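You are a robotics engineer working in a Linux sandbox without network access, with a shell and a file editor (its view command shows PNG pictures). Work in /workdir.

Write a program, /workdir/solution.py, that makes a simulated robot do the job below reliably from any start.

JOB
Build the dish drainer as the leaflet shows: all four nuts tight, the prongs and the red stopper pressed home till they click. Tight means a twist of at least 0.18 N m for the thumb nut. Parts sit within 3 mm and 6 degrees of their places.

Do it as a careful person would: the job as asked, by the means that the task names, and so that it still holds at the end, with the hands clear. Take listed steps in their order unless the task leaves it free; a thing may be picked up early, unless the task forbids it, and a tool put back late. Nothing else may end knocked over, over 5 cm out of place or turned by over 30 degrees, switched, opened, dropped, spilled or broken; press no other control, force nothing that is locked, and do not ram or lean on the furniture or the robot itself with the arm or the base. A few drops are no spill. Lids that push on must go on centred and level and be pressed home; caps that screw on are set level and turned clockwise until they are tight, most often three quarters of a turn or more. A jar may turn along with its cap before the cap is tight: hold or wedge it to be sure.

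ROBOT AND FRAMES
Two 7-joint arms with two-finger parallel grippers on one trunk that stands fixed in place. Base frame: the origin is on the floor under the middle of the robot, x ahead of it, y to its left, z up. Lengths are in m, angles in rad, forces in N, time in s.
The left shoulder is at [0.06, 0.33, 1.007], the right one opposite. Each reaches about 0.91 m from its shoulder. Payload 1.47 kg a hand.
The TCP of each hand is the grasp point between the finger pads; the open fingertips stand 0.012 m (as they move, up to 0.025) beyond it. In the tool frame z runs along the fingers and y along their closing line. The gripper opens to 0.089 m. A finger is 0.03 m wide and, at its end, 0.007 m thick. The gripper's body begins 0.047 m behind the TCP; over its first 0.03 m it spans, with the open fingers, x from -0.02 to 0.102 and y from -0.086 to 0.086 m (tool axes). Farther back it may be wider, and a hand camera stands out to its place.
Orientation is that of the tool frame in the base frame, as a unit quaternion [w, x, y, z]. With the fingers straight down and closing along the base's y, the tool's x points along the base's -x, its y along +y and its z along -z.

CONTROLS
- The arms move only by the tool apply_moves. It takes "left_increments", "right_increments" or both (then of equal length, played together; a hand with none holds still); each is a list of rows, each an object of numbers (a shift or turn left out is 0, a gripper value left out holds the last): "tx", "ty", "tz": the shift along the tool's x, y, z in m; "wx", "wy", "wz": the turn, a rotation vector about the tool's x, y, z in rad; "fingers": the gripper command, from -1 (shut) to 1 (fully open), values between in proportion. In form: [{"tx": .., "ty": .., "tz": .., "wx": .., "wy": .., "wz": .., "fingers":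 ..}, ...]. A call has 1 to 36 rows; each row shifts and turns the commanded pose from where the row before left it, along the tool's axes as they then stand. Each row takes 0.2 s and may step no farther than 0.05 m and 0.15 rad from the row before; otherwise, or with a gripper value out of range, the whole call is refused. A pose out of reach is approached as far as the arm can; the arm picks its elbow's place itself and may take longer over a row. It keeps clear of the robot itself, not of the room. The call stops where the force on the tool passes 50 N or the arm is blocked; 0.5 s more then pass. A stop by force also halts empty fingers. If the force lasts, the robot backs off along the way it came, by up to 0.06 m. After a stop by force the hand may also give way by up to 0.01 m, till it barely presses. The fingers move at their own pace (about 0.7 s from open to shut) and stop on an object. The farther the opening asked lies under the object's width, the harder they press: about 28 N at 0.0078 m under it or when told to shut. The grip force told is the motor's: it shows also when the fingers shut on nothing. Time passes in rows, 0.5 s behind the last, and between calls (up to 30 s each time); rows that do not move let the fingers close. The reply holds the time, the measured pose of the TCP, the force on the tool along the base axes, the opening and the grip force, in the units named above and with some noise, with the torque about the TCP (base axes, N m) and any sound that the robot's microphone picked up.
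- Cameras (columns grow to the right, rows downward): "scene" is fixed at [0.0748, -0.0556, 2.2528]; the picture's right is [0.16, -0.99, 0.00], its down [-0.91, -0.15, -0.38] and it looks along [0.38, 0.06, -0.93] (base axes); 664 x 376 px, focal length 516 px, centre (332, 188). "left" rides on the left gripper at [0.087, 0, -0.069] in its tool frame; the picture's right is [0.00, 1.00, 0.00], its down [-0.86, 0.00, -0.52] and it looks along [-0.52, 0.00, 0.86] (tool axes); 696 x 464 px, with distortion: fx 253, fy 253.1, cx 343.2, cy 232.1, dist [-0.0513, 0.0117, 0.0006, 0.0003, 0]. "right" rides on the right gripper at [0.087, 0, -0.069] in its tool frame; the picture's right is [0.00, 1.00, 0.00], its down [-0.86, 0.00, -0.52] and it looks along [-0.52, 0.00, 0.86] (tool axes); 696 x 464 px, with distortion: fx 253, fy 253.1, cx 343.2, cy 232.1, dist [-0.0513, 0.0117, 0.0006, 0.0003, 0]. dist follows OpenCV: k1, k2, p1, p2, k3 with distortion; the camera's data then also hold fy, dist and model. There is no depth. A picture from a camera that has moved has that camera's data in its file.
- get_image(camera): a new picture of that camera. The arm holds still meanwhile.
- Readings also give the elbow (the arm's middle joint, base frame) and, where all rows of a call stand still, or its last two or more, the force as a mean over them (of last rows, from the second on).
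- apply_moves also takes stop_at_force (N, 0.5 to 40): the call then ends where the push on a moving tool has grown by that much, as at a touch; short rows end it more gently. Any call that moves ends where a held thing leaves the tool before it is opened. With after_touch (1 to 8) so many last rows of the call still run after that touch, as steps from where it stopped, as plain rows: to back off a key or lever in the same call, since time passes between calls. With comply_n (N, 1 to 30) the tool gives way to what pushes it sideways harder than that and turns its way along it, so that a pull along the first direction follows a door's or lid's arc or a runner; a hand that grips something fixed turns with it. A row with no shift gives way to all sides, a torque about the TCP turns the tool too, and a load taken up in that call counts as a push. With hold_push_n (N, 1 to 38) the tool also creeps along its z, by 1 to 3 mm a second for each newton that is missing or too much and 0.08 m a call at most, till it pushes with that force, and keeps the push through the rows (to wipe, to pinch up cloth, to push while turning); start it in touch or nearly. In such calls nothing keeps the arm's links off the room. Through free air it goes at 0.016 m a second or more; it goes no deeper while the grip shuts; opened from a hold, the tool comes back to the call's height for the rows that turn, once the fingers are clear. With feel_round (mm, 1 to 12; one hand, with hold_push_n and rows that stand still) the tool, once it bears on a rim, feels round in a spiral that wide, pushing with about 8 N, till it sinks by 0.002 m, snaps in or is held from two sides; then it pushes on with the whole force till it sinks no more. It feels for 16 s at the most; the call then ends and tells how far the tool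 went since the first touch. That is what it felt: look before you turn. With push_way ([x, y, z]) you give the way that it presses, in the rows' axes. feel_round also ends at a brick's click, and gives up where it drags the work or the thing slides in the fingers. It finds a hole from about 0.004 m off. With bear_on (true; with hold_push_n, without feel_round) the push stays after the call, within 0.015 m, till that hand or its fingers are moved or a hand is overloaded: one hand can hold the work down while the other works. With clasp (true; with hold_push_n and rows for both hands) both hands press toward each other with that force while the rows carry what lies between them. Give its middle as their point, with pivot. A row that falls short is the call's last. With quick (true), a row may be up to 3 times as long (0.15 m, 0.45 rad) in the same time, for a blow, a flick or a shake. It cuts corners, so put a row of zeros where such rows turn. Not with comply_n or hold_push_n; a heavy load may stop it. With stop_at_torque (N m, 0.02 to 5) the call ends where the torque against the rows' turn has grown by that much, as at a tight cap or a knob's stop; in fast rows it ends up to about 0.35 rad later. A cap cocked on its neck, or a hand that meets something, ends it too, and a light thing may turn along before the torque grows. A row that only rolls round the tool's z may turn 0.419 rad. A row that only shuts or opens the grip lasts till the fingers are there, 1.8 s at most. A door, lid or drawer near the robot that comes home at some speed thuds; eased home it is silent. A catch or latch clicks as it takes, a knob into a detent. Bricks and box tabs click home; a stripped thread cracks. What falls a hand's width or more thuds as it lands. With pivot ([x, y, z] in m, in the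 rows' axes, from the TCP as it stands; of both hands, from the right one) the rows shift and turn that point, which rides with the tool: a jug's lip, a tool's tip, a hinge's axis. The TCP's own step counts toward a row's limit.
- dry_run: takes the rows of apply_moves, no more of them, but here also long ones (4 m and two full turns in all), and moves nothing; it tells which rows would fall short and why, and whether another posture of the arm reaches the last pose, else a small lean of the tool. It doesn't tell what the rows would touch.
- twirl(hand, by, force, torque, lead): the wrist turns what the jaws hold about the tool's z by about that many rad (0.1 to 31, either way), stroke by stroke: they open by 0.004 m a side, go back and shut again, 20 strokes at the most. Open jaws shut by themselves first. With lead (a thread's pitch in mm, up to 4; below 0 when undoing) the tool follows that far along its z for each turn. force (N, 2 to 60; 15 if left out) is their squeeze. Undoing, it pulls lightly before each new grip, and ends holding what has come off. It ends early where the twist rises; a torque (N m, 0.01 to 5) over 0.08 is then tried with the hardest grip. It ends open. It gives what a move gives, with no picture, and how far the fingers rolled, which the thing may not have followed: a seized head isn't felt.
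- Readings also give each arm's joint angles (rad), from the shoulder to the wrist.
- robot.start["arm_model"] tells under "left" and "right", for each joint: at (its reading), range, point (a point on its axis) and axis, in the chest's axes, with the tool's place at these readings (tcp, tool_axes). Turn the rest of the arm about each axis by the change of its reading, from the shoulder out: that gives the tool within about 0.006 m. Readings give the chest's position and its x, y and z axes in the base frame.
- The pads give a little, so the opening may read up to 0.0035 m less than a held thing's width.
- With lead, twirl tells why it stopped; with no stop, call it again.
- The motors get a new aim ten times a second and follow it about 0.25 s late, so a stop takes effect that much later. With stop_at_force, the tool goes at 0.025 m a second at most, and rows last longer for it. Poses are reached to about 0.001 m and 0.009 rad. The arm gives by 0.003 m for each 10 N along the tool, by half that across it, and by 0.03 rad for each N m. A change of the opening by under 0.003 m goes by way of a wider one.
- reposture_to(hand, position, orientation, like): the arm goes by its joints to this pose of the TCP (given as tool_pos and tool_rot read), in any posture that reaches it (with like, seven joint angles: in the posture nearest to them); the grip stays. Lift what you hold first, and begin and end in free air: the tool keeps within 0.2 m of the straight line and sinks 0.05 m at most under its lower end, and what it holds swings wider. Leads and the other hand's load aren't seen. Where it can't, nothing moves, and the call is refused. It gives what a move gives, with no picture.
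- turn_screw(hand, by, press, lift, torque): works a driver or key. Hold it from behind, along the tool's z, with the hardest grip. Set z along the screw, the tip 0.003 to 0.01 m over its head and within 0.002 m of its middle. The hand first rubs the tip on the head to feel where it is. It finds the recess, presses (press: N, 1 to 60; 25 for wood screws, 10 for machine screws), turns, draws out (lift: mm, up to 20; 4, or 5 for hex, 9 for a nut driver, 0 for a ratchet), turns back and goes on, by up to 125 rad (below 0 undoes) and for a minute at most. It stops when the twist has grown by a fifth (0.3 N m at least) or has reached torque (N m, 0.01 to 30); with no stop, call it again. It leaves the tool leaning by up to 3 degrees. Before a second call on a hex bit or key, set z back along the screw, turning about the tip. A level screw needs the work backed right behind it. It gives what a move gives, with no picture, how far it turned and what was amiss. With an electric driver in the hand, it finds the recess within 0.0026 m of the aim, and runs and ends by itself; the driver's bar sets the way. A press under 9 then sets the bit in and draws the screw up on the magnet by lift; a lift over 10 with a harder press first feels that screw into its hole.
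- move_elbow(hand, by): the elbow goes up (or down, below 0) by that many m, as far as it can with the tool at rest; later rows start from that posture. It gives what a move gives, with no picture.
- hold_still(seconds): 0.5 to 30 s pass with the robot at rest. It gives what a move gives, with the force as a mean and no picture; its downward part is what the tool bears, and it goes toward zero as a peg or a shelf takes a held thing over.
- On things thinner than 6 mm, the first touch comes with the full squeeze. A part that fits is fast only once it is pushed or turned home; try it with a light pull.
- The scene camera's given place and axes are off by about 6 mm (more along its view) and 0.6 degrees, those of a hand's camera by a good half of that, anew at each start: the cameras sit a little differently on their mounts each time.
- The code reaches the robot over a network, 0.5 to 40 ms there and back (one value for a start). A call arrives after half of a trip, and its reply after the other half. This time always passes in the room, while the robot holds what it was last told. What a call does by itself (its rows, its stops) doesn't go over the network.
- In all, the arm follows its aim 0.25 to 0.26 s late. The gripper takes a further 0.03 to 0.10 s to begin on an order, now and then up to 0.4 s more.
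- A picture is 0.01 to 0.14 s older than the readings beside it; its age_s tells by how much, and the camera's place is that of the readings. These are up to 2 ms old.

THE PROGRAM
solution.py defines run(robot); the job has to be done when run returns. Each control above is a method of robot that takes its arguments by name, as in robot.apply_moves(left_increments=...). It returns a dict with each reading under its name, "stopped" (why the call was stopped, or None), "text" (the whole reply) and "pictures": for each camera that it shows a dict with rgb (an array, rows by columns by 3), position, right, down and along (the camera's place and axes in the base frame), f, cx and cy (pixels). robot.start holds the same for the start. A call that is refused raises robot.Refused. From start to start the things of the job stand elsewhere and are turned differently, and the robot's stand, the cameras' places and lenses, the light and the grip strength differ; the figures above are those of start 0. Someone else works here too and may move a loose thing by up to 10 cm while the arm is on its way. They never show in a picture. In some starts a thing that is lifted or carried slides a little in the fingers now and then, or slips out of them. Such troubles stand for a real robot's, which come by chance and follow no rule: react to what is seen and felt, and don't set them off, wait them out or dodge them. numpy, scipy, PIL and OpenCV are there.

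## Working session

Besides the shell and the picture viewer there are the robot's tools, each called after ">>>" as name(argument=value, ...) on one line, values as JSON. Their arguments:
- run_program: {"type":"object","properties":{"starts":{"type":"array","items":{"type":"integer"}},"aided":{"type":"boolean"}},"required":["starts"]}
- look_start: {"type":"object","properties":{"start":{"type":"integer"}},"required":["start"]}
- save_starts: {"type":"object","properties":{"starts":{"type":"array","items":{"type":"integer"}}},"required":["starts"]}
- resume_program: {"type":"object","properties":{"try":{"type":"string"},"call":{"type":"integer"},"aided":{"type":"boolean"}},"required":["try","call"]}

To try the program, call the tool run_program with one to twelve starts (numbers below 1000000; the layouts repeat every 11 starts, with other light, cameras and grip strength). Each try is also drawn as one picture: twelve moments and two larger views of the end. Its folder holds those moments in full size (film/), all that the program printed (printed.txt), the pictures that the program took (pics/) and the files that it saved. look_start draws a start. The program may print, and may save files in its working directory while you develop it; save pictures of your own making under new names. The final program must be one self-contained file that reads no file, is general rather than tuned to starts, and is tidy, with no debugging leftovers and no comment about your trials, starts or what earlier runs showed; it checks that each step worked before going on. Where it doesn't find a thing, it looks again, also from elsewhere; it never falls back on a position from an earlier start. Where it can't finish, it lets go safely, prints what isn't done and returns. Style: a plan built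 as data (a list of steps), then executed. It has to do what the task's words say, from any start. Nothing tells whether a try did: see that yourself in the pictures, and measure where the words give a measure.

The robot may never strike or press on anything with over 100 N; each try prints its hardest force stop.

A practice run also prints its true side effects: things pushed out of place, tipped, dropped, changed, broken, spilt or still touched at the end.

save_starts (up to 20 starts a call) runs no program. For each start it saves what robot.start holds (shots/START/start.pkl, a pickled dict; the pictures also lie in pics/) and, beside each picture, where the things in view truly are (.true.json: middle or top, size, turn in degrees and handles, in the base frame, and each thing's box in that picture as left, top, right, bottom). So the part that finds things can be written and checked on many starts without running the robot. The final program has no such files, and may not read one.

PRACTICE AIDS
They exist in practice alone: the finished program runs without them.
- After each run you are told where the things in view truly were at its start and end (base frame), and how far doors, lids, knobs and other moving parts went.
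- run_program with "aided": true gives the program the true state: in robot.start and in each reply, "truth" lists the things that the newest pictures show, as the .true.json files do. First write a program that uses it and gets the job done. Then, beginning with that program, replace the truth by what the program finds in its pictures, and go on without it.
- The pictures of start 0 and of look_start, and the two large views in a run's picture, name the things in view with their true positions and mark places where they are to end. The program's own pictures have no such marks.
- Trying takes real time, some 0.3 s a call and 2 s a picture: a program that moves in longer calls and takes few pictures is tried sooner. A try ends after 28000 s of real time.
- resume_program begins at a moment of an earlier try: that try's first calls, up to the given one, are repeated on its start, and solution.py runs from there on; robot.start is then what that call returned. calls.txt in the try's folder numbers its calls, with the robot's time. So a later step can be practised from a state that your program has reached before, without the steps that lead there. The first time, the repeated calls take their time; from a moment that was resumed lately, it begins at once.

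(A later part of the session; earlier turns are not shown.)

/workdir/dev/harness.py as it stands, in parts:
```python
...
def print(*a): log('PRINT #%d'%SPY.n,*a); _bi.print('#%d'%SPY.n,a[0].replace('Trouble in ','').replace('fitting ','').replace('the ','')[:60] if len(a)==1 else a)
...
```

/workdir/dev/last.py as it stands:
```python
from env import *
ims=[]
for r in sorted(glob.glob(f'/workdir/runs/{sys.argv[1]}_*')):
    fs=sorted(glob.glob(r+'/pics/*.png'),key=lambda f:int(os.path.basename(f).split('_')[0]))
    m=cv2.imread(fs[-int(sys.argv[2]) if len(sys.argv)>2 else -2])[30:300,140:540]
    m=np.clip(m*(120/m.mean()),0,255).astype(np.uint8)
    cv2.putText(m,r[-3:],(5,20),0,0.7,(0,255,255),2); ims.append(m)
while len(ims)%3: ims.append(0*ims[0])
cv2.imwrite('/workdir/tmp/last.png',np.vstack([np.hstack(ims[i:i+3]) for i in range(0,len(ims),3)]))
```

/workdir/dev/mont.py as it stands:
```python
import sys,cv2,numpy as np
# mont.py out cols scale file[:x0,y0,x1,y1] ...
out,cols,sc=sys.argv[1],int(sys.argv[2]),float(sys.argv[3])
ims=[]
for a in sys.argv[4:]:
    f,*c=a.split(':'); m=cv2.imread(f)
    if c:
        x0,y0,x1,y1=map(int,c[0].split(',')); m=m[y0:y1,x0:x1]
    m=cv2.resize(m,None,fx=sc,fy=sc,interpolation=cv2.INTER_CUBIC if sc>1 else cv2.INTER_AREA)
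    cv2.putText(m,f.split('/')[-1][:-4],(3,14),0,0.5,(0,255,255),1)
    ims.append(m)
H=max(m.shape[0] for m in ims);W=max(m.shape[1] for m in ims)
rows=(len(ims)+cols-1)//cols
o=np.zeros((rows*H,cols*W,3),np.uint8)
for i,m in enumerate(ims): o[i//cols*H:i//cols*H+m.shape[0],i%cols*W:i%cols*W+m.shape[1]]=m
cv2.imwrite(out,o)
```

>>> run_program(starts=[256,257,258,259,260,261,262,263,264,265,266])

```text
start 256: the program ran to its end; ended at 1483 s after 1053 calls; force stops 0; side effects: none; picture: runs/043_start256/film.png
truly, at the start (base frame, m): drainer base middle [0.484, -0.002, 0.764], turned 6.0 degrees; beech rail middle [0.495, 0.2, 0.752], turned 0.0 degrees; beech rail middle [0.495, 0.255, 0.752], turned 0.0 degrees; plate hoop middle [0.59, -0.26, 0.791], turned -93.0 degrees; plate hoop middle [0.588, -0.298, 0.791], turned -93.0 degrees; plate hoop middle [0.586, -0.336, 0.791], turned -93.0 degrees; plate hoop middle [0.585, -0.374, 0.791], turned -93.0 degrees; plate hoop middle [0.583, -0.412, 0.791], turned -93.0 degrees; plate hoop middle [0.581, -0.45, 0.791], turned -93.0 degrees; cutlery cup middle [0.475, -0.344, 0.788], turned 178.0 degrees; cutlery cup middle [0.548, -0.562, 0.784], turned 170.0 degrees; thumb nut middle [0.525, 0.473, 0.748], turned 13.0 degrees; thumb nut middle [0.663, 0.397, 0.748], turned 151.0 degrees; thumb nut middle [0.367, 0.312, 0.752], turned 84.0 degrees; thumb nut middle [0.501, 0.385, 0.752], turned -142.0 degrees; glass prong middle [0.628, 0.3, 0.787], turned 91.0 degrees
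truly, at the end (base frame, m): drainer base middle [0.48, 0.002, 0.764], turned 6.0 degrees; beech rail middle [0.447, -0.029, 0.768], turned 6.0 degrees; beech rail middle [0.436, 0.081, 0.768], turned 6.0 degrees; plate hoop middle [0.367, 0.019, 0.807], turned 6.0 degrees; plate hoop middle [0.427, 0.025, 0.807], turned 6.0 degrees; plate hoop middle [0.397, 0.022, 0.807], turned 6.0 degrees; plate hoop middle [0.456, 0.027, 0.807], turned 6.0 degrees; plate hoop middle [0.486, 0.031, 0.807], turned 6.0 degrees; plate hoop middle [0.516, 0.034, 0.807], turned 6.0 degrees; cutlery cup middle [0.6, 0.087, 0.792], turned -145.0 degrees; cutlery cup middle [0.608, 0.006, 0.792], turned -112.0 degrees; thumb nut middle [0.327, 0.07, 0.784], turned -39.0 degrees; thumb nut middle [0.557, -0.018, 0.784], turned 104.0 degrees; thumb nut middle [0.546, 0.091, 0.784], turned 40.0 degrees; thumb nut middle [0.338, -0.04, 0.784], turned -129.0 degrees; glass prong middle [0.529, -0.079, 0.792], turned 51.0 degrees
Trouble in fitting rail 2 of 2: the rail isn't where it was
The dish drainer is built.

start 257: the program ran to its end; ended at 1375 s after 941 calls; force stops 0; side effects: none; picture: runs/043_start257/film.png
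truly, at the start (base frame, m): drainer base middle [0.682, 0.021, 0.764], turned -90.0 degrees; beech rail middle [0.645, 0.25, 0.752], turned 0.0 degrees; beech rail middle [0.645, 0.305, 0.752], turned 0.0 degrees; plate hoop middle [0.72, -0.216, 0.791], turned -90.0 degrees; plate hoop middle [0.72, -0.255, 0.791], turned -90.0 degrees; plate hoop middle [0.72, -0.292, 0.791], turned -90.0 degrees; plate hoop middle [0.72, -0.331, 0.791], turned -90.0 degrees; plate hoop middle [0.72, -0.368, 0.791], turned -90.0 degrees; plate hoop middle [0.72, -0.406, 0.791], turned -90.0 degrees; cutlery cup middle [0.504, -0.111, 0.784], turned -4.0 degrees; cutlery cup middle [0.612, -0.27, 0.788], turned 148.0 degrees; thumb nut middle [0.673, 0.433, 0.752], turned -29.0 degrees; thumb nut middle [0.469, 0.266, 0.748], turned 145.0 degrees; thumb nut middle [0.56, 0.375, 0.752], turned -53.0 degrees; thumb nut middle [0.655, 0.378, 0.752], turned 90.0 degrees; glass prong middle [0.462, 0.383, 0.783], turned -117.0 degrees
truly, at the end (base frame, m): drainer base middle [0.616, 0.022, 0.764], turned -90.0 degrees; beech rail middle [0.588, 0.059, 0.768], turned -90.0 degrees; beech rail middle [0.699, 0.057, 0.768], turned -90.0 degrees; plate hoop middle [0.644, 0.043, 0.807], turned -90.0 degrees; plate hoop middle [0.643, 0.073, 0.807], turned -90.0 degrees; plate hoop middle [0.644, 0.133, 0.807], turned -90.0 degrees; plate hoop middle [0.644, 0.103, 0.807], turned -90.0 degrees; plate hoop middle [0.643, 0.013, 0.807], turned -90.0 degrees; plate hoop middle [0.643, -0.017, 0.807], turned -90.0 degrees; cutlery cup middle [0.688, -0.104, 0.792], turned -17.0 degrees; cutlery cup middle [0.606, -0.104, 0.792], turned 177.0 degrees; thumb nut middle [0.589, 0.168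, 0.784], turned 30.0 degrees; thumb nut middle [0.588, -0.052, 0.784], turned 95.0 degrees; thumb nut middle [0.699, 0.168, 0.784], turned -88.0 degrees; thumb nut middle [0.698, -0.052, 0.784], turned 25.0 degrees; glass prong middle [0.53, -0.017, 0.792], turned -148.0 degrees
Trouble in fitting hoop 6 of 6: the hoop isn't where it was
The dish drainer is built.

start 258: the program ran to its end; ended at 1393 s after 986 calls; force stops 0; side effects: none; picture: runs/043_start258/film.png
truly, at the start (base frame, m): drainer base middle [0.562, 0.059, 0.764], turned -87.0 degrees; beech rail middle [0.545, 0.3, 0.752], turned 0.0 degrees; beech rail middle [0.545, 0.355, 0.752], turned 0.0 degrees; plate hoop middle [0.62, -0.166, 0.791], turned -90.0 degrees; plate hoop middle [0.62, -0.205, 0.791], turned -90.0 degrees; plate hoop middle [0.62, -0.243, 0.791], turned -90.0 degrees; plate hoop middle [0.62, -0.281, 0.791], turned -90.0 degrees; plate hoop middle [0.62, -0.318, 0.791], turned -90.0 degrees; plate hoop middle [0.62, -0.356, 0.791], turned -90.0 degrees; cutlery cup middle [0.589, -0.459, 0.784], turned 168.0 degrees; cutlery cup middle [0.388, 0.136, 0.784], turned 90.0 degrees; thumb nut middle [0.527, 0.591, 0.748], turned 121.0 degrees; thumb nut middle [0.769, 0.349, 0.748], turned 48.0 degrees; thumb nut middle [0.629, 0.454, 0.752], turned -36.0 degrees; thumb nut middle [0.664, 0.403, 0.752], turned 151.0 degrees; glass prong middle [0.474, 0.586, 0.783], turned 65.0 degrees
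truly, at the end (base frame, m): drainer base middle [0.56, 0.061, 0.764], turned -88.0 degrees; beech rail middle [0.64, 0.099, 0.768], turned -88.0 degrees; beech rail middle [0.531, 0.096, 0.768], turned -88.0 degrees; plate hoop middle [0.589, 0.023, 0.807], turned -87.0 degrees; plate hoop middle [0.587, 0.053, 0.807], turned -88.0 degrees; plate hoop middle [0.586, 0.083, 0.807], turned -88.0 degrees; plate hoop middle [0.585, 0.113, 0.807], turned -88.0 degrees; plate hoop middle [0.583, 0.173, 0.807], turned -88.0 degrees; plate hoop middle [0.584, 0.142, 0.807], turned -87.0 degrees; cutlery cup middle [0.637, -0.063, 0.792], turned -130.0 degrees; cutlery cup middle [0.556, -0.066, 0.792], turned 74.0 degrees; thumb nut middle [0.526, 0.205, 0.784], turned 62.0 degrees; thumb nut middle [0.535, -0.014, 0.784], turned -37.0 degrees; thumb nut middle [0.636, 0.21, 0.784], turned -95.0 degrees; thumb nut middle [0.645, -0.01, 0.784], turned 111.0 degrees; glass prong middle [0.476, 0.017, 0.792], turned -8.0 degrees
Trouble in checking the drainer: a hoop leans
The dish drainer is built.

start 259: the program ran to its end; ended at 1429 s after 988 calls; force stops 0; side effects: none; picture: runs/043_start259/film.png
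truly, at the start (base frame, m): drainer base middle [0.635, -0.038, 0.764], turned -87.0 degrees; beech rail middle [0.595, 0.2, 0.752], turned 0.0 degrees; beech rail middle [0.595, 0.255, 0.752], turned 0.0 degrees; plate hoop middle [0.67, -0.266, 0.791], turned -90.0 degrees; plate hoop middle [0.67, -0.304, 0.791], turned -90.0 degrees; plate hoop middle [0.67, -0.343, 0.791], turned -90.0 degrees; plate hoop middle [0.67, -0.381, 0.791], turned -90.0 degrees; plate hoop middle [0.67, -0.418, 0.791], turned -90.0 degrees; plate hoop middle [0.67, -0.456, 0.791], turned -90.0 degrees; cutlery cup middle [0.554, -0.279, 0.788], turned 8.0 degrees; cutlery cup middle [0.447, -0.128, 0.784], turned 4.0 degrees; thumb nut middle [0.64, 0.463, 0.748], turned 127.0 degrees; thumb nut middle [0.478, 0.337, 0.752], turned 110.0 degrees; thumb nut middle [0.808, 0.345, 0.748], turned 177.0 degrees; thumb nut middle [0.491, 0.388, 0.752], turned 115.0 degrees; glass prong middle [0.628, 0.321, 0.787], turned -178.0 degrees
truly, at the end (base frame, m): drainer base middle [0.592, -0.036, 0.764], turned -88.0 degrees; beech rail middle [0.563, -0.002, 0.768], turned -88.0 degrees; beech rail middle [0.672, 0.002, 0.768], turned -88.0 degrees; plate hoop middle [0.616, 0.046, 0.807], turned -87.0 degrees; plate hoop middle [0.614, 0.076, 0.807], turned -87.0 degrees; plate hoop middle [0.617, 0.016, 0.807], turned -87.0 degrees; plate hoop middle [0.617, -0.014, 0.807], turned -87.0 degrees; plate hoop middle [0.619, -0.044, 0.807], turned -87.0 degrees; plate hoop middle [0.62, -0.074, 0.807], turned -87.0 degrees; cutlery cup middle [0.668, -0.16, 0.792], turned -4.0 degrees; cutlery cup middle [0.588, -0.164, 0.792], turned 7.0 degrees; thumb nut middle [0.668, 0.113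, 0.784], turned 81.0 degrees; thumb nut middle [0.558, 0.109, 0.784], turned 23.0 degrees; thumb nut middle [0.676, -0.107, 0.784], turned 118.0 degrees; thumb nut middle [0.567, -0.111, 0.784], turned -35.0 degrees; glass prong middle [0.507, -0.08, 0.792], turned 149.0 degrees
The dish drainer is built.

start 260: the program ran to its end; ended at 1535 s after 1150 calls; force stops 0; side effects: none; picture: runs/043_start260/film.png
truly, at the start (base frame, m): drainer base middle [0.448, 0.062, 0.764], turned -89.0 degrees; beech rail middle [0.395, 0.3, 0.752], turned 0.0 degrees; beech rail middle [0.395, 0.355, 0.752], turned 0.0 degrees; plate hoop middle [0.47, -0.167, 0.791], turned -90.0 degrees; plate hoop middle [0.47, -0.205, 0.791], turned -90.0 degrees; plate hoop middle [0.47, -0.243, 0.791], turned -90.0 degrees; plate hoop middle [0.47, -0.281, 0.791], turned -90.0 degrees; plate hoop middle [0.47, -0.319, 0.791], turned -90.0 degrees; plate hoop middle [0.47, -0.357, 0.791], turned -90.0 degrees; cutlery cup middle [0.529, -0.443, 0.784], turned 177.0 degrees; cutlery cup middle [0.352, -0.269, 0.788], turned -169.0 degrees; thumb nut middle [0.363, 0.413, 0.752], turned -44.0 degrees; thumb nut middle [0.675, 0.434, 0.748], turned 108.0 degrees; thumb nut middle [0.21, 0.205, 0.748], turned -88.0 degrees; thumb nut middle [0.266, 0.582, 0.748], turned -57.0 degrees; glass prong middle [0.219, 0.353, 0.783], turned -17.0 degrees
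truly, at the end (base frame, m): drainer base middle [0.447, 0.061, 0.764], turned -89.0 degrees; beech rail middle [0.418, 0.097, 0.768], turned -89.0 degrees; beech rail middle [0.528, 0.099, 0.768], turned -89.0 degrees; plate hoop middle [0.475, 0.022, 0.807], turned -88.0 degrees; plate hoop middle [0.474, 0.053, 0.807], turned -88.0 degrees; plate hoop middle [0.474, 0.083, 0.807], turned -88.0 degrees; plate hoop middle [0.474, 0.113, 0.807], turned -88.0 degrees; plate hoop middle [0.472, 0.173, 0.807], turned -88.0 degrees; plate hoop middle [0.473, 0.142, 0.807], turned -88.0 degrees; cutlery cup middle [0.521, -0.064, 0.792], turned -136.0 degrees; cutlery cup middle [0.44, -0.066, 0.792], turned -139.0 degrees; thumb nut middle [0.526, 0.209, 0.784], turned -88.0 degrees; thumb nut middle [0.53, -0.011, 0.784], turned 46.0 degrees; thumb nut middle [0.42, -0.013, 0.784], turned -103.0 degrees; thumb nut middle [0.416, 0.207, 0.784], turned -133.0 degrees; glass prong middle [0.359, 0.18, 0.792], turned -151.0 degrees
Trouble in fitting nut 4 of 4: the nut isn't where it was
The dish drainer is built.

start 261: the program ran to its end; ended at 1409 s after 996 calls; force stops 0; side effects: none; picture: runs/043_start261/film.png
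truly, at the start (base frame, m): drainer base middle [0.593, 0.051, 0.764], turned -89.0 degrees; beech rail middle [0.545, 0.3, 0.752], turned 0.0 degrees; beech rail middle [0.545, 0.355, 0.752], turned 0.0 degrees; plate hoop middle [0.62, -0.166, 0.791], turned -90.0 degrees; plate hoop middle [0.62, -0.205, 0.791], turned -90.0 degrees; plate hoop middle [0.62, -0.243, 0.791], turned -90.0 degrees; plate hoop middle [0.62, -0.281, 0.791], turned -90.0 degrees; plate hoop middle [0.62, -0.318, 0.791], turned -90.0 degrees; plate hoop middle [0.62, -0.356, 0.791], turned -90.0 degrees; cutlery cup middle [0.398, 0.049, 0.784], turned -14.0 degrees; cutlery cup middle [0.584, -0.438, 0.784], turned -67.0 degrees; thumb nut middle [0.375, 0.33, 0.748], turned 71.0 degrees; thumb nut middle [0.504, 0.445, 0.752], turned -54.0 degrees; thumb nut middle [0.417, 0.161, 0.748], turned -75.0 degrees; thumb nut middle [0.596, 0.576, 0.748], turned 51.0 degrees; glass prong middle [0.569, 0.485, 0.787], turned -4.0 degrees
truly, at the end (base frame, m): drainer base middle [0.59, 0.051, 0.764], turned -89.0 degrees; beech rail middle [0.562, 0.087, 0.768], turned -89.0 degrees; beech rail middle [0.671, 0.088, 0.768], turned -89.0 degrees; plate hoop middle [0.615, 0.162, 0.807], turned -89.0 degrees; plate hoop middle [0.618, 0.013, 0.807], turned -89.0 degrees; plate hoop middle [0.617, 0.042, 0.807], turned -89.0 degrees; plate hoop middle [0.617, 0.072, 0.807], turned -89.0 degrees; plate hoop middle [0.616, 0.133, 0.807], turned -89.0 degrees; plate hoop middle [0.616, 0.102, 0.807], turned -89.0 degrees; cutlery cup middle [0.665, -0.075, 0.792], turned -48.0 degrees; cutlery cup middle [0.583, -0.077, 0.792], turned -21.0 degrees; thumb nut middle [0.563, -0.024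, 0.784], turned 23.0 degrees; thumb nut middle [0.673, -0.022, 0.784], turned -109.0 degrees; thumb nut middle [0.67, 0.198, 0.784], turned -77.0 degrees; thumb nut middle [0.56, 0.196, 0.784], turned -9.0 degrees; glass prong middle [0.503, 0.089, 0.792], turned -48.0 degrees
Trouble in fitting nut 4 of 4: the nut slid in the fingers
The dish drainer is built.

start 262: the program ran to its end; ended at 1408 s after 993 calls; force stops 0; side effects: none; picture: runs/043_start262/film.png
truly, at the start (base frame, m): drainer base middle [0.678, 0.055, 0.764], turned -87.0 degrees; beech rail middle [0.645, 0.3, 0.752], turned 0.0 degrees; beech rail middle [0.645, 0.355, 0.752], turned 0.0 degrees; plate hoop middle [0.724, -0.181, 0.791], turned -91.0 degrees; plate hoop middle [0.723, -0.219, 0.791], turned -91.0 degrees; plate hoop middle [0.723, -0.257, 0.791], turned -91.0 degrees; plate hoop middle [0.723, -0.295, 0.791], turned -91.0 degrees; plate hoop middle [0.722, -0.333, 0.791], turned -91.0 degrees; plate hoop middle [0.722, -0.371, 0.791], turned -91.0 degrees; cutlery cup middle [0.491, -0.004, 0.784], turned 14.0 degrees; cutlery cup middle [0.605, -0.222, 0.788], turned -50.0 degrees; thumb nut middle [0.497, 0.114, 0.748], turned -5.0 degrees; thumb nut middle [0.501, 0.215, 0.748], turned 97.0 degrees; thumb nut middle [0.459, 0.421, 0.748], turned -38.0 degrees; thumb nut middle [0.675, 0.438, 0.752], turned -81.0 degrees; glass prong middle [0.517, 0.569, 0.783], turned -74.0 degrees
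truly, at the end (base frame, m): drainer base middle [0.589, 0.056, 0.764], turned -86.0 degrees; beech rail middle [0.559, 0.09, 0.768], turned -86.0 degrees; beech rail middle [0.669, 0.098, 0.768], turned -86.0 degrees; plate hoop middle [0.618, 0.019, 0.807], turned -85.0 degrees; plate hoop middle [0.617, 0.049, 0.807], turned -85.0 degrees; plate hoop middle [0.615, 0.079, 0.807], turned -85.0 degrees; plate hoop middle [0.609, 0.169, 0.807], turned -85.0 degrees; plate hoop middle [0.61, 0.139, 0.807], turned -85.0 degrees; plate hoop middle [0.613, 0.108, 0.807], turned -86.0 degrees; cutlery cup middle [0.668, -0.066, 0.792], turned 2.0 degrees; cutlery cup middle [0.588, -0.072, 0.792], turned -33.0 degrees; thumb nut middle [0.661, 0.207, 0.784], turned -9.0 degrees; thumb nut middle [0.552, 0.2, 0.784], turned 81.0 degrees; thumb nut middle [0.566, -0.019, 0.784], turned -97.0 degrees; thumb nut middle [0.675, -0.012, 0.784], turned -139.0 degrees; glass prong middle [0.506, 0.011, 0.792], turned -146.0 degrees
The dish drainer is built.

start 263: the program ran to its end; ended at 1811 s after 1313 calls; force stops 0; side effects: none; picture: runs/043_start263/film.png
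truly, at the start (base frame, m): drainer base middle [0.647, 0.001, 0.764], turned -89.0 degrees; beech rail middle [0.583, 0.298, 0.752], turned -176.0 degrees; beech rail middle [0.415, 0.308, 0.748], turned 93.0 degrees; plate hoop middle [0.67, -0.216, 0.791], turned -90.0 degrees; plate hoop middle [0.67, -0.255, 0.791], turned -90.0 degrees; plate hoop middle [0.67, -0.293, 0.791], turned -90.0 degrees; plate hoop middle [0.67, -0.331, 0.791], turned -90.0 degrees; plate hoop middle [0.67, -0.368, 0.791], turned -90.0 degrees; plate hoop middle [0.67, -0.406, 0.791], turned -90.0 degrees; cutlery cup middle [0.538, -0.487, 0.784], turned 143.0 degrees; cutlery cup middle [0.442, -0.021, 0.784], turned -18.0 degrees; thumb nut middle [0.679, 0.376, 0.752], turned 65.0 degrees; thumb nut middle [0.471, 0.245, 0.752], turned 149.0 degrees; thumb nut middle [0.625, 0.512, 0.748], turned -16.0 degrees; thumb nut middle [0.678, 0.427, 0.752], turned -60.0 degrees; glass prong middle [0.84, 0.324, 0.783], turned 119.0 degrees
truly, at the end (base frame, m): drainer base middle [0.614, 0.003, 0.764], turned -88.0 degrees; beech rail middle [0.694, 0.041, 0.768], turned 92.0 degrees; beech rail middle [0.585, 0.037, 0.768], turned -88.0 degrees; plate hoop middle [0.64, 0.024, 0.807], turned -87.0 degrees; plate hoop middle [0.639, 0.054, 0.807], turned -87.0 degrees; plate hoop middle [0.637, 0.113, 0.807], turned -87.0 degrees; plate hoop middle [0.638, 0.084, 0.807], turned -87.0 degrees; plate hoop middle [0.641, -0.006, 0.807], turned -87.0 degrees; plate hoop middle [0.642, -0.035, 0.807], turned -87.0 degrees; cutlery cup middle [0.69, -0.123, 0.792], turned 173.0 degrees; cutlery cup middle [0.609, -0.125, 0.792], turned -35.0 degrees; thumb nut middle [0.698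, -0.069, 0.784], turned -41.0 degrees; thumb nut middle [0.588, -0.072, 0.784], turned -36.0 degrees; thumb nut middle [0.691, 0.151, 0.784], turned -73.0 degrees; thumb nut middle [0.581, 0.148, 0.784], turned -33.0 degrees; glass prong middle [0.524, 0.12, 0.792], turned 61.0 degrees
Trouble in fitting nut 1 of 4: the nut isn't where it was
Trouble in fitting nut 4 of 4: a nut isn't in its place
The dish drainer is built.

start 264: the program ran to its end; ended at 1389 s after 991 calls; force stops 0; side effects: none; picture: runs/043_start264/film.png
truly, at the start (base frame, m): drainer base middle [0.584, -0.036, 0.764], turned -177.0 degrees; beech rail middle [0.595, 0.25, 0.752], turned 0.0 degrees; beech rail middle [0.595, 0.305, 0.752], turned 0.0 degrees; plate hoop middle [0.67, -0.217, 0.791], turned -90.0 degrees; plate hoop middle [0.67, -0.254, 0.791], turned -90.0 degrees; plate hoop middle [0.67, -0.292, 0.791], turned -90.0 degrees; plate hoop middle [0.67, -0.33, 0.791], turned -90.0 degrees; plate hoop middle [0.67, -0.368, 0.791], turned -90.0 degrees; plate hoop middle [0.67, -0.406, 0.791], turned -90.0 degrees; cutlery cup middle [0.538, -0.287, 0.788], turned -19.0 degrees; cutlery cup middle [0.69, -0.469, 0.784], turned 4.0 degrees; thumb nut middle [0.575, 0.15, 0.748], turned -174.0 degrees; thumb nut middle [0.884, 0.334, 0.748], turned 58.0 degrees; thumb nut middle [0.513, 0.131, 0.748], turned -117.0 degrees; thumb nut middle [0.453, 0.158, 0.748], turned 57.0 degrees; glass prong middle [0.507, 0.532, 0.783], turned 154.0 degrees
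truly, at the end (base frame, m): drainer base middle [0.575, -0.037, 0.764], turned -178.0 degrees; beech rail middle [0.61, -0.007, 0.768], turned 2.0 degrees; beech rail middle [0.614, -0.118, 0.768], turned 3.0 degrees; plate hoop middle [0.537, -0.066, 0.807], turned 3.0 degrees; plate hoop middle [0.567, -0.065, 0.807], turned 3.0 degrees; plate hoop middle [0.597, -0.063, 0.807], turned 3.0 degrees; plate hoop middle [0.627, -0.063, 0.807], turned 3.0 degrees; plate hoop middle [0.687, -0.06, 0.807], turned 3.0 degrees; plate hoop middle [0.657, -0.061, 0.807], turned 3.0 degrees; cutlery cup middle [0.452, -0.114, 0.792], turned 14.0 degrees; cutlery cup middle [0.449, -0.032, 0.792], turned 65.0 degrees; thumb nut middle [0.504, -0.122, 0.784], turned 145.0 degrees; thumb nut middle [0.5, -0.012, 0.784], turned 30.0 degrees; thumb nut middle [0.72, -0.003, 0.784], turned -177.0 degrees; thumb nut middle [0.724, -0.113, 0.784], turned 43.0 degrees; glass prong middle [0.691, 0.054, 0.792], turned 96.0 degrees
The dish drainer is built.

start 265: the program ran to its end; ended at 1508 s after 1076 calls; force stops 0; side effects: none; picture: runs/043_start265/film.png
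truly, at the start (base frame, m): drainer base middle [0.699, -0.097, 0.764], turned -89.0 degrees; beech rail middle [0.645, 0.15, 0.752], turned 0.0 degrees; beech rail middle [0.645, 0.205, 0.752], turned 0.0 degrees; plate hoop middle [0.72, -0.316, 0.791], turned -90.0 degrees; plate hoop middle [0.72, -0.355, 0.791], turned -90.0 degrees; plate hoop middle [0.72, -0.392, 0.791], turned -90.0 degrees; plate hoop middle [0.72, -0.431, 0.791], turned -90.0 degrees; plate hoop middle [0.72, -0.468, 0.791], turned -90.0 degrees; plate hoop middle [0.72, -0.506, 0.791], turned -90.0 degrees; cutlery cup middle [0.783, -0.604, 0.784], turned -87.0 degrees; cutlery cup middle [0.522, -0.481, 0.788], turned 103.0 degrees; thumb nut middle [0.521, 0.283, 0.752], turned -70.0 degrees; thumb nut middle [0.834, 0.335, 0.748], turned -48.0 degrees; thumb nut middle [0.574, 0.268, 0.752], turned -95.0 degrees; thumb nut middle [0.504, 0.397, 0.748], turned 154.0 degrees; glass prong middle [0.486, -0.065, 0.783], turned 179.0 degrees
truly, at the end (base frame, m): drainer base middle [0.625, -0.094, 0.764], turned -88.0 degrees; beech rail middle [0.705, -0.055, 0.768], turned 92.0 degrees; beech rail middle [0.595, -0.059, 0.768], turned -88.0 degrees; plate hoop middle [0.648, 0.017, 0.807], turned -87.0 degrees; plate hoop middle [0.649, -0.013, 0.807], turned -87.0 degrees; plate hoop middle [0.65, -0.042, 0.807], turned -87.0 degrees; plate hoop middle [0.651, -0.072, 0.807], turned -87.0 degrees; plate hoop middle [0.652, -0.103, 0.807], turned -87.0 degrees; plate hoop middle [0.653, -0.132, 0.807], turned -87.0 degrees; cutlery cup middle [0.701, -0.218, 0.792], turned -24.0 degrees; cutlery cup middle [0.618, -0.221, 0.792], turned 137.0 degrees; thumb nut middle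 [0.593, 0.051, 0.784], turned -113.0 degrees; thumb nut middle [0.599, -0.169, 0.784], turned -105.0 degrees; thumb nut middle [0.703, 0.054, 0.784], turned -139.0 degrees; thumb nut middle [0.709, -0.165, 0.784], turned 124.0 degrees; glass prong middle [0.54, -0.136, 0.792], turned 164.0 degrees
Trouble in fitting nut 3 of 4: the nut isn't where it was
The dish drainer is built.

start 266: the program ran to its end; ended at 1299 s after 922 calls; force stops 0; side effects: none; picture: runs/043_start266/film.png
truly, at the start (base frame, m): drainer base middle [0.535, 0.057, 0.764], turned -93.0 degrees; beech rail middle [0.545, 0.3, 0.752], turned 0.0 degrees; beech rail middle [0.545, 0.355, 0.752], turned 0.0 degrees; plate hoop middle [0.62, -0.166, 0.791], turned -90.0 degrees; plate hoop middle [0.62, -0.205, 0.791], turned -90.0 degrees; plate hoop middle [0.62, -0.243, 0.791], turned -90.0 degrees; plate hoop middle [0.62, -0.281, 0.791], turned -90.0 degrees; plate hoop middle [0.62, -0.318, 0.791], turned -90.0 degrees; plate hoop middle [0.62, -0.356, 0.791], turned -90.0 degrees; cutlery cup middle [0.544, -0.461, 0.784], turned -151.0 degrees; cutlery cup middle [0.854, -0.268, 0.784], turned -172.0 degrees; thumb nut middle [0.467, 0.468, 0.752], turned 51.0 degrees; thumb nut middle [0.738, 0.289, 0.748], turned -149.0 degrees; thumb nut middle [0.804, 0.437, 0.748], turned -145.0 degrees; thumb nut middle [0.518, 0.491, 0.752], turned 72.0 degrees; glass prong middle [0.369, 0.266, 0.783], turned 130.0 degrees
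truly, at the end (base frame, m): drainer base middle [0.534, 0.059, 0.764], turned -93.0 degrees; beech rail middle [0.509, 0.096, 0.768], turned -93.0 degrees; beech rail middle [0.619, 0.09, 0.768], turned -93.0 degrees; plate hoop middle [0.559, 0.018, 0.807], turned -92.0 degrees; plate hoop middle [0.562, 0.048, 0.807], turned -92.0 degrees; plate hoop middle [0.563, 0.078, 0.807], turned -92.0 degrees; plate hoop middle [0.565, 0.108, 0.807], turned -93.0 degrees; plate hoop middle [0.569, 0.168, 0.807], turned -92.0 degrees; plate hoop middle [0.566, 0.138, 0.807], turned -92.0 degrees; cutlery cup middle [0.6, -0.071, 0.792], turned -78.0 degrees; cutlery cup middle [0.516, -0.068, 0.792], turned -174.0 degrees; thumb nut middle [0.624, 0.2, 0.784], turned -45.0 degrees; thumb nut middle [0.612, -0.02, 0.784], turned 161.0 degrees; thumb nut middle [0.515, 0.206, 0.784], turned 137.0 degrees; thumb nut middle [0.502, -0.014, 0.784], turned -88.0 degrees; glass prong middle [0.451, 0.103, 0.792], turned 111.0 degrees
The dish drainer is built.
```

```bash
cd /workdir/dev; python last.py 043; cmp ../solution.py ../bak/solution_c14.py && echo "solution.py is the tested clean build"; python - <<'E'
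import numpy as np
# true end positions (mm) from the run report: nuts give the drainer's frame
D={256:([(327,70),(557,-18),(546,91),(338,-40)],[(367,19),(427,25),(397,22),(456,27),(486,31),(516,34)],[(600,87),(608,6)],(529,-79)),
257:([(589,168),(588,-52),(699,168),(698,-52)],[(644,43),(643,73),(644,133),(644,103),(643,13),(643,-17)],[(688,-104),(606,-104)],(530,-17)),
258:([(526,205),(535,-14),(636,210),(645,-10)],[(589,23),(587,53),(586,83),(585,113),(583,173),(584,142)],[(637,-63),(556,-66)],(476,17)),
259:([(668,113),(558,109),(676,-107),(567,-111)],[(616,46),(614,76),(617,16),(617,-14),(619,-44),(620,-74)],[(668,-160),(588,-164)],(507,-80)),
260:([(526,209),(530,-11),(420,-13),(416,207)],[(475,22),(474,53),(474,83),(474,113),(472,173),(473,142)],[(521,-64),(440,-66)],(359,180)),
261:([(563,-24),(673,-22),(670,198),(560,196)],[(615,162),(618,13),(617,42),(617,72),(616,133),(616,102)],[(665,-75),(583,-77)],(503,89)),
262:([(661,207),(552,200),(566,-19),(675,-12)],[(618,19),(617,49),(615,79),(609,169),(610,139),(613,108)],[(668,-66),(588,-72)],(506,11)),
263:([(698,-69),(588,-72),(691,151),(581,148)],[(640,24),(639,54),(637,113),(638,84),(641,-6),(642,-35)],[(690,-123),(609,-125)],(524,120)),
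264:([(504,-122),(500,-12),(720,-3),(724,-113)],[(537,-66),(567,-65),(597,-63),(627,-63),(687,-60),(657,-61)],[(452,-114),(449,-32)],(691,54)),
265:([(593,51),(599,-169),(703,54),(709,-165)],[(648,17),(649,-13),(650,-42),(651,-72),(652,-103),(653,-132)],[(701,-218),(618,-221)],(540,-136)),
266:([(624,200),(612,-20),(515,206),(502,-14)],[(559,18),(562,48),(563,78),(565,108),(569,168),(566,138)],[(600,-71),(516,-68)],(451,103))}
z=lambda p:np.array([complex(*q) for q in p])
S=z([(-146,82),(74,82),(-146,-28),(74,-28)]); H=S.mean()+np.arange(-75,76,30); C=z([(127,72),(127,-10)]); P=z([(40,-86),(-40,-86),(-120,-86)])
for s,(n,h,c,p) in D.items():
    n,h,c,p=z(n),z(h),z(c),z([p]); r=(c[0]-c[1])/1j; r/=abs(r)
    m=np.array([S[np.argmin(abs((q-n.mean())/r+S.mean()-S))] for q in n]); r=((n-n.mean())*np.conj(m-S.mean())).sum(); r/=abs(r)
    e=lambda a,T:max(abs((q-n.mean())/r+S.mean()-T).min() for q in a)
    print(s,'hoops %.1f cups %.1f prong %.1f mm'%(e(h,H),e(c,C),e(p,P)))
E
cd ..; ls runs/043_start263/pics/*.png | xargs -n1 basename | sort -n | tr '\n' ' ' | sed 's/.png//g'
```

```text
solution.py is the tested clean build
256 hoops 1.1 cups 1.1 prong 0.4 mm
257 hoops 0.6 cups 1.2 prong 0.6 mm
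258 hoops 0.8 cups 1.0 prong 0.3 mm
259 hoops 0.8 cups 1.7 prong 0.8 mm
260 hoops 1.3 cups 1.1 prong 0.5 mm
261 hoops 1.1 cups 1.2 prong 0.6 mm
262 hoops 1.1 cups 1.4 prong 0.4 mm
263 hoops 1.5 cups 1.5 prong 0.1 mm
264 hoops 1.1 cups 1.3 prong 0.5 mm
265 hoops 1.1 cups 1.0 prong 0.5 mm
266 hoops 1.5 cups 1.6 prong 0.5 mm
000_left 000_right 000_scene 011_left 019_left 024_left 029_left 037_right 047_right 052_right 057_right 059_right 063_right 067_right 070_right 074_right 078_right 083_right 089_right 100_left 104_left 107_left 111_left 114_left 119_left 123_left 129_left 139_left 147_left 152_left 156_left 159_left 162_left 172_left 174_left 181_left 188_left 190_left 204_left 206_left 213_left 220_left 224_left 229_left 233_left 236_left 244_left 246_left 252_left 255_left 258_left 261_left 264_left 269_left 274_left 278_left 284_left 286_left 295_left 297_left 304_left 308_left 368_left 371_left 373_left 383_left 385_left 392_left 401_right 460_right 467_left 469_left 477_left 480_left 487_left 492_left 555_left 559_left 561_left 572_left 574_left 580_left 586_left 592_left 599_left 605_left 611_left 617_left 623_left 629_left 635_left 641_left 648_left 654_left 660_left 667_left 669_left 672_left 675_left 678_left 681_left 685_left 689_left 696_left 699_left 702_left 705_left 708_left 711_left 715_left 719_left 724_left 733_right 737_right 742_right 747_right 750_right 759_left 761_left 825_left 829_left 833_left 837_left 840_left 842_left 845_left 867_left 871_left 875_left 879_left 882_left 885_left 888_left 896_left 898_left 905_left 909_left 971_left 977_right 980_right 988_right 990_right 998_right 1001_right 1003_right 1011_right 1013_right 1021_right 1024_right 1026_right 1034_right 1037_right 1045_right 1048_right 1050_right 1057_right 1059_right 1067_right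 1070_right 1072_right 1080_right 1082_right 1090_right 1093_right 1095_right 1104_right 1106_right 1114_right 1118_right 1122_right 1126_right 1130_right 1133_right 1137_right 1139_right 1147_right 1149_right 1156_right 1161_right 1163_right 1171_right 1173_right 1180_right 1182_right 1184_right 1191_right 1193_right 1200_right 1204_left 1206_left 1214_left 1216_left 1223_left 1229_left 1235_left 1243_left 1247_left 1249_left 1257_left 1259_left 1265_left 1272_left 1275_left 1277_left 1286_left 1289_left 1295_left 1302_left 1305_left 1313_left 1315_left 1323_left 1325_left 1333_left 1335_left 1343_left 1345_left 1353_left 1355_left 1363_left 1367_left 1371_left 1374_left 1377_left 
```

View /workdir/tmp/last.png

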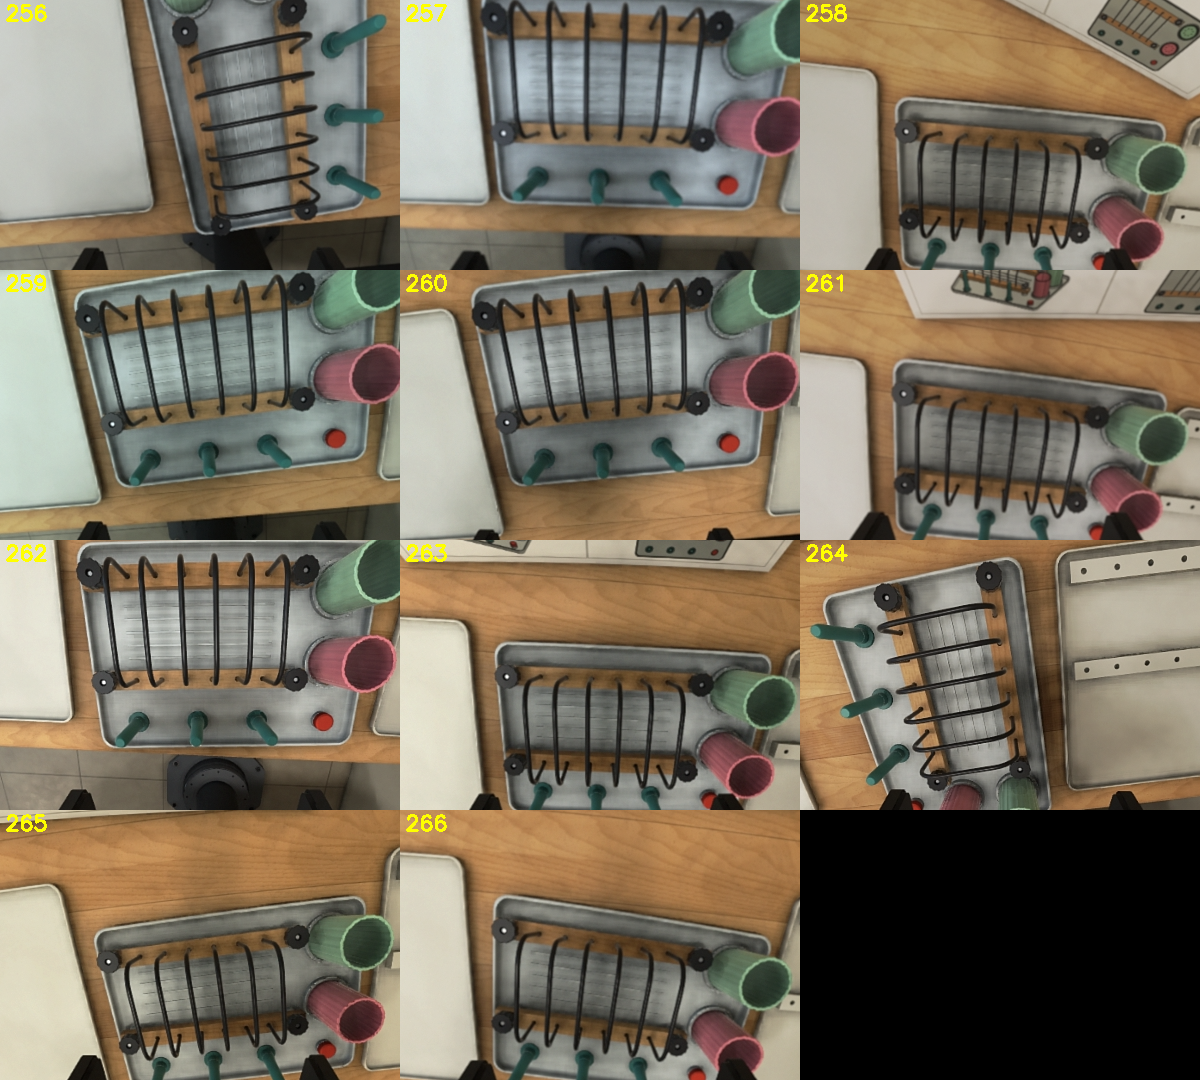

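```bash
cd /workdir; python dev/mont.py tmp/m1.png 4 0.6 $(ls runs/043_start256/pics/*.png | sort -t/ -k4 -n | tail -4) $(for n in 572 574 654 660 667 669 672 675; do echo runs/043_start263/pics/${n}_left.png; done)
```

```text
(no output)
```

View /workdir/tmp/m1.png

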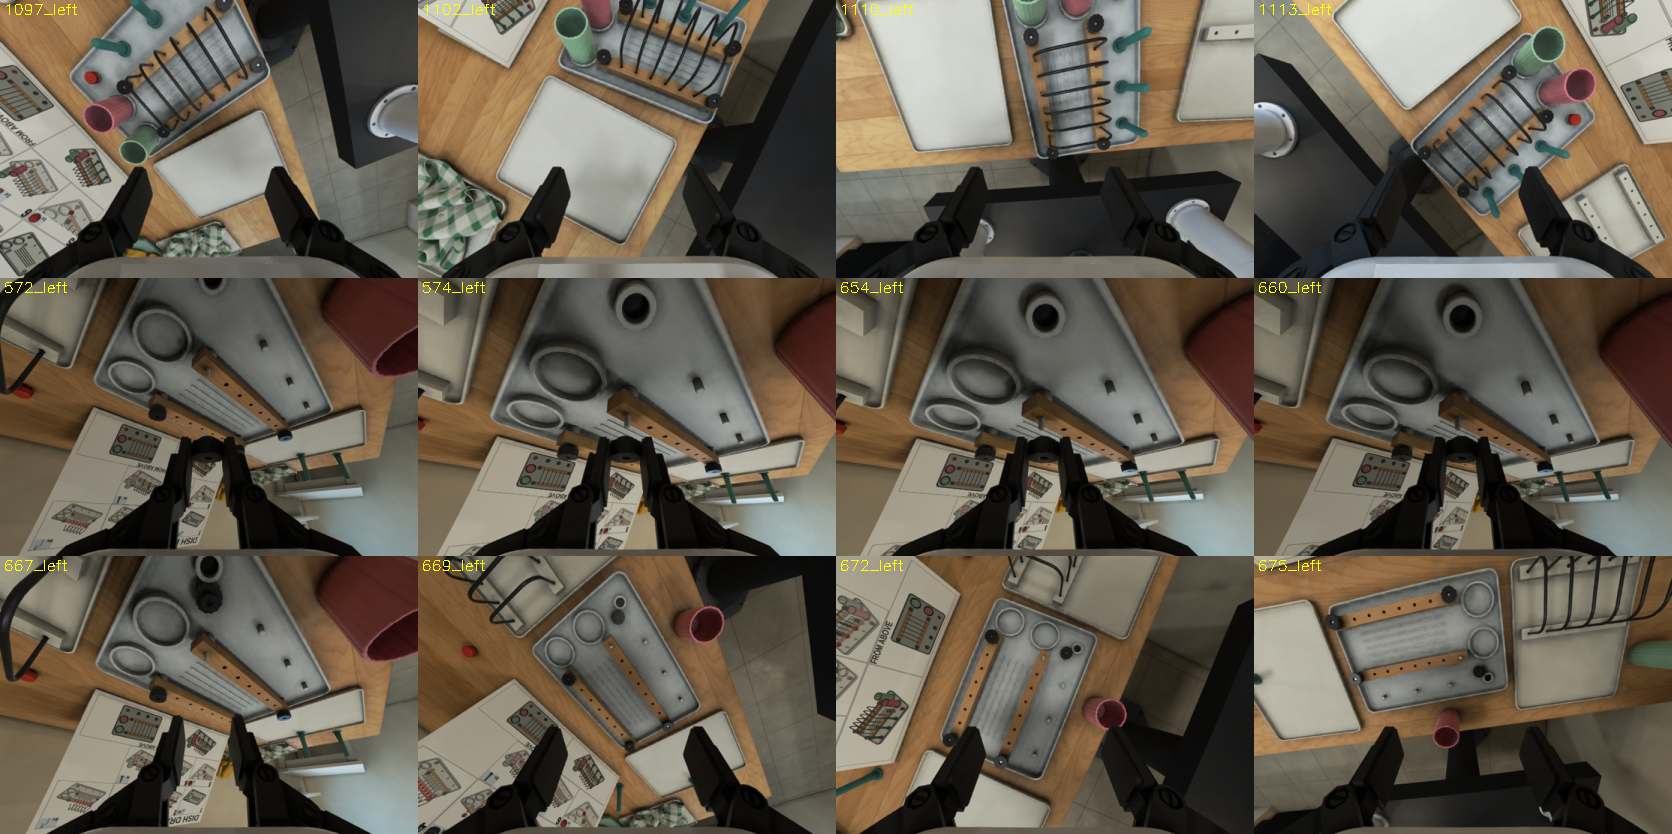

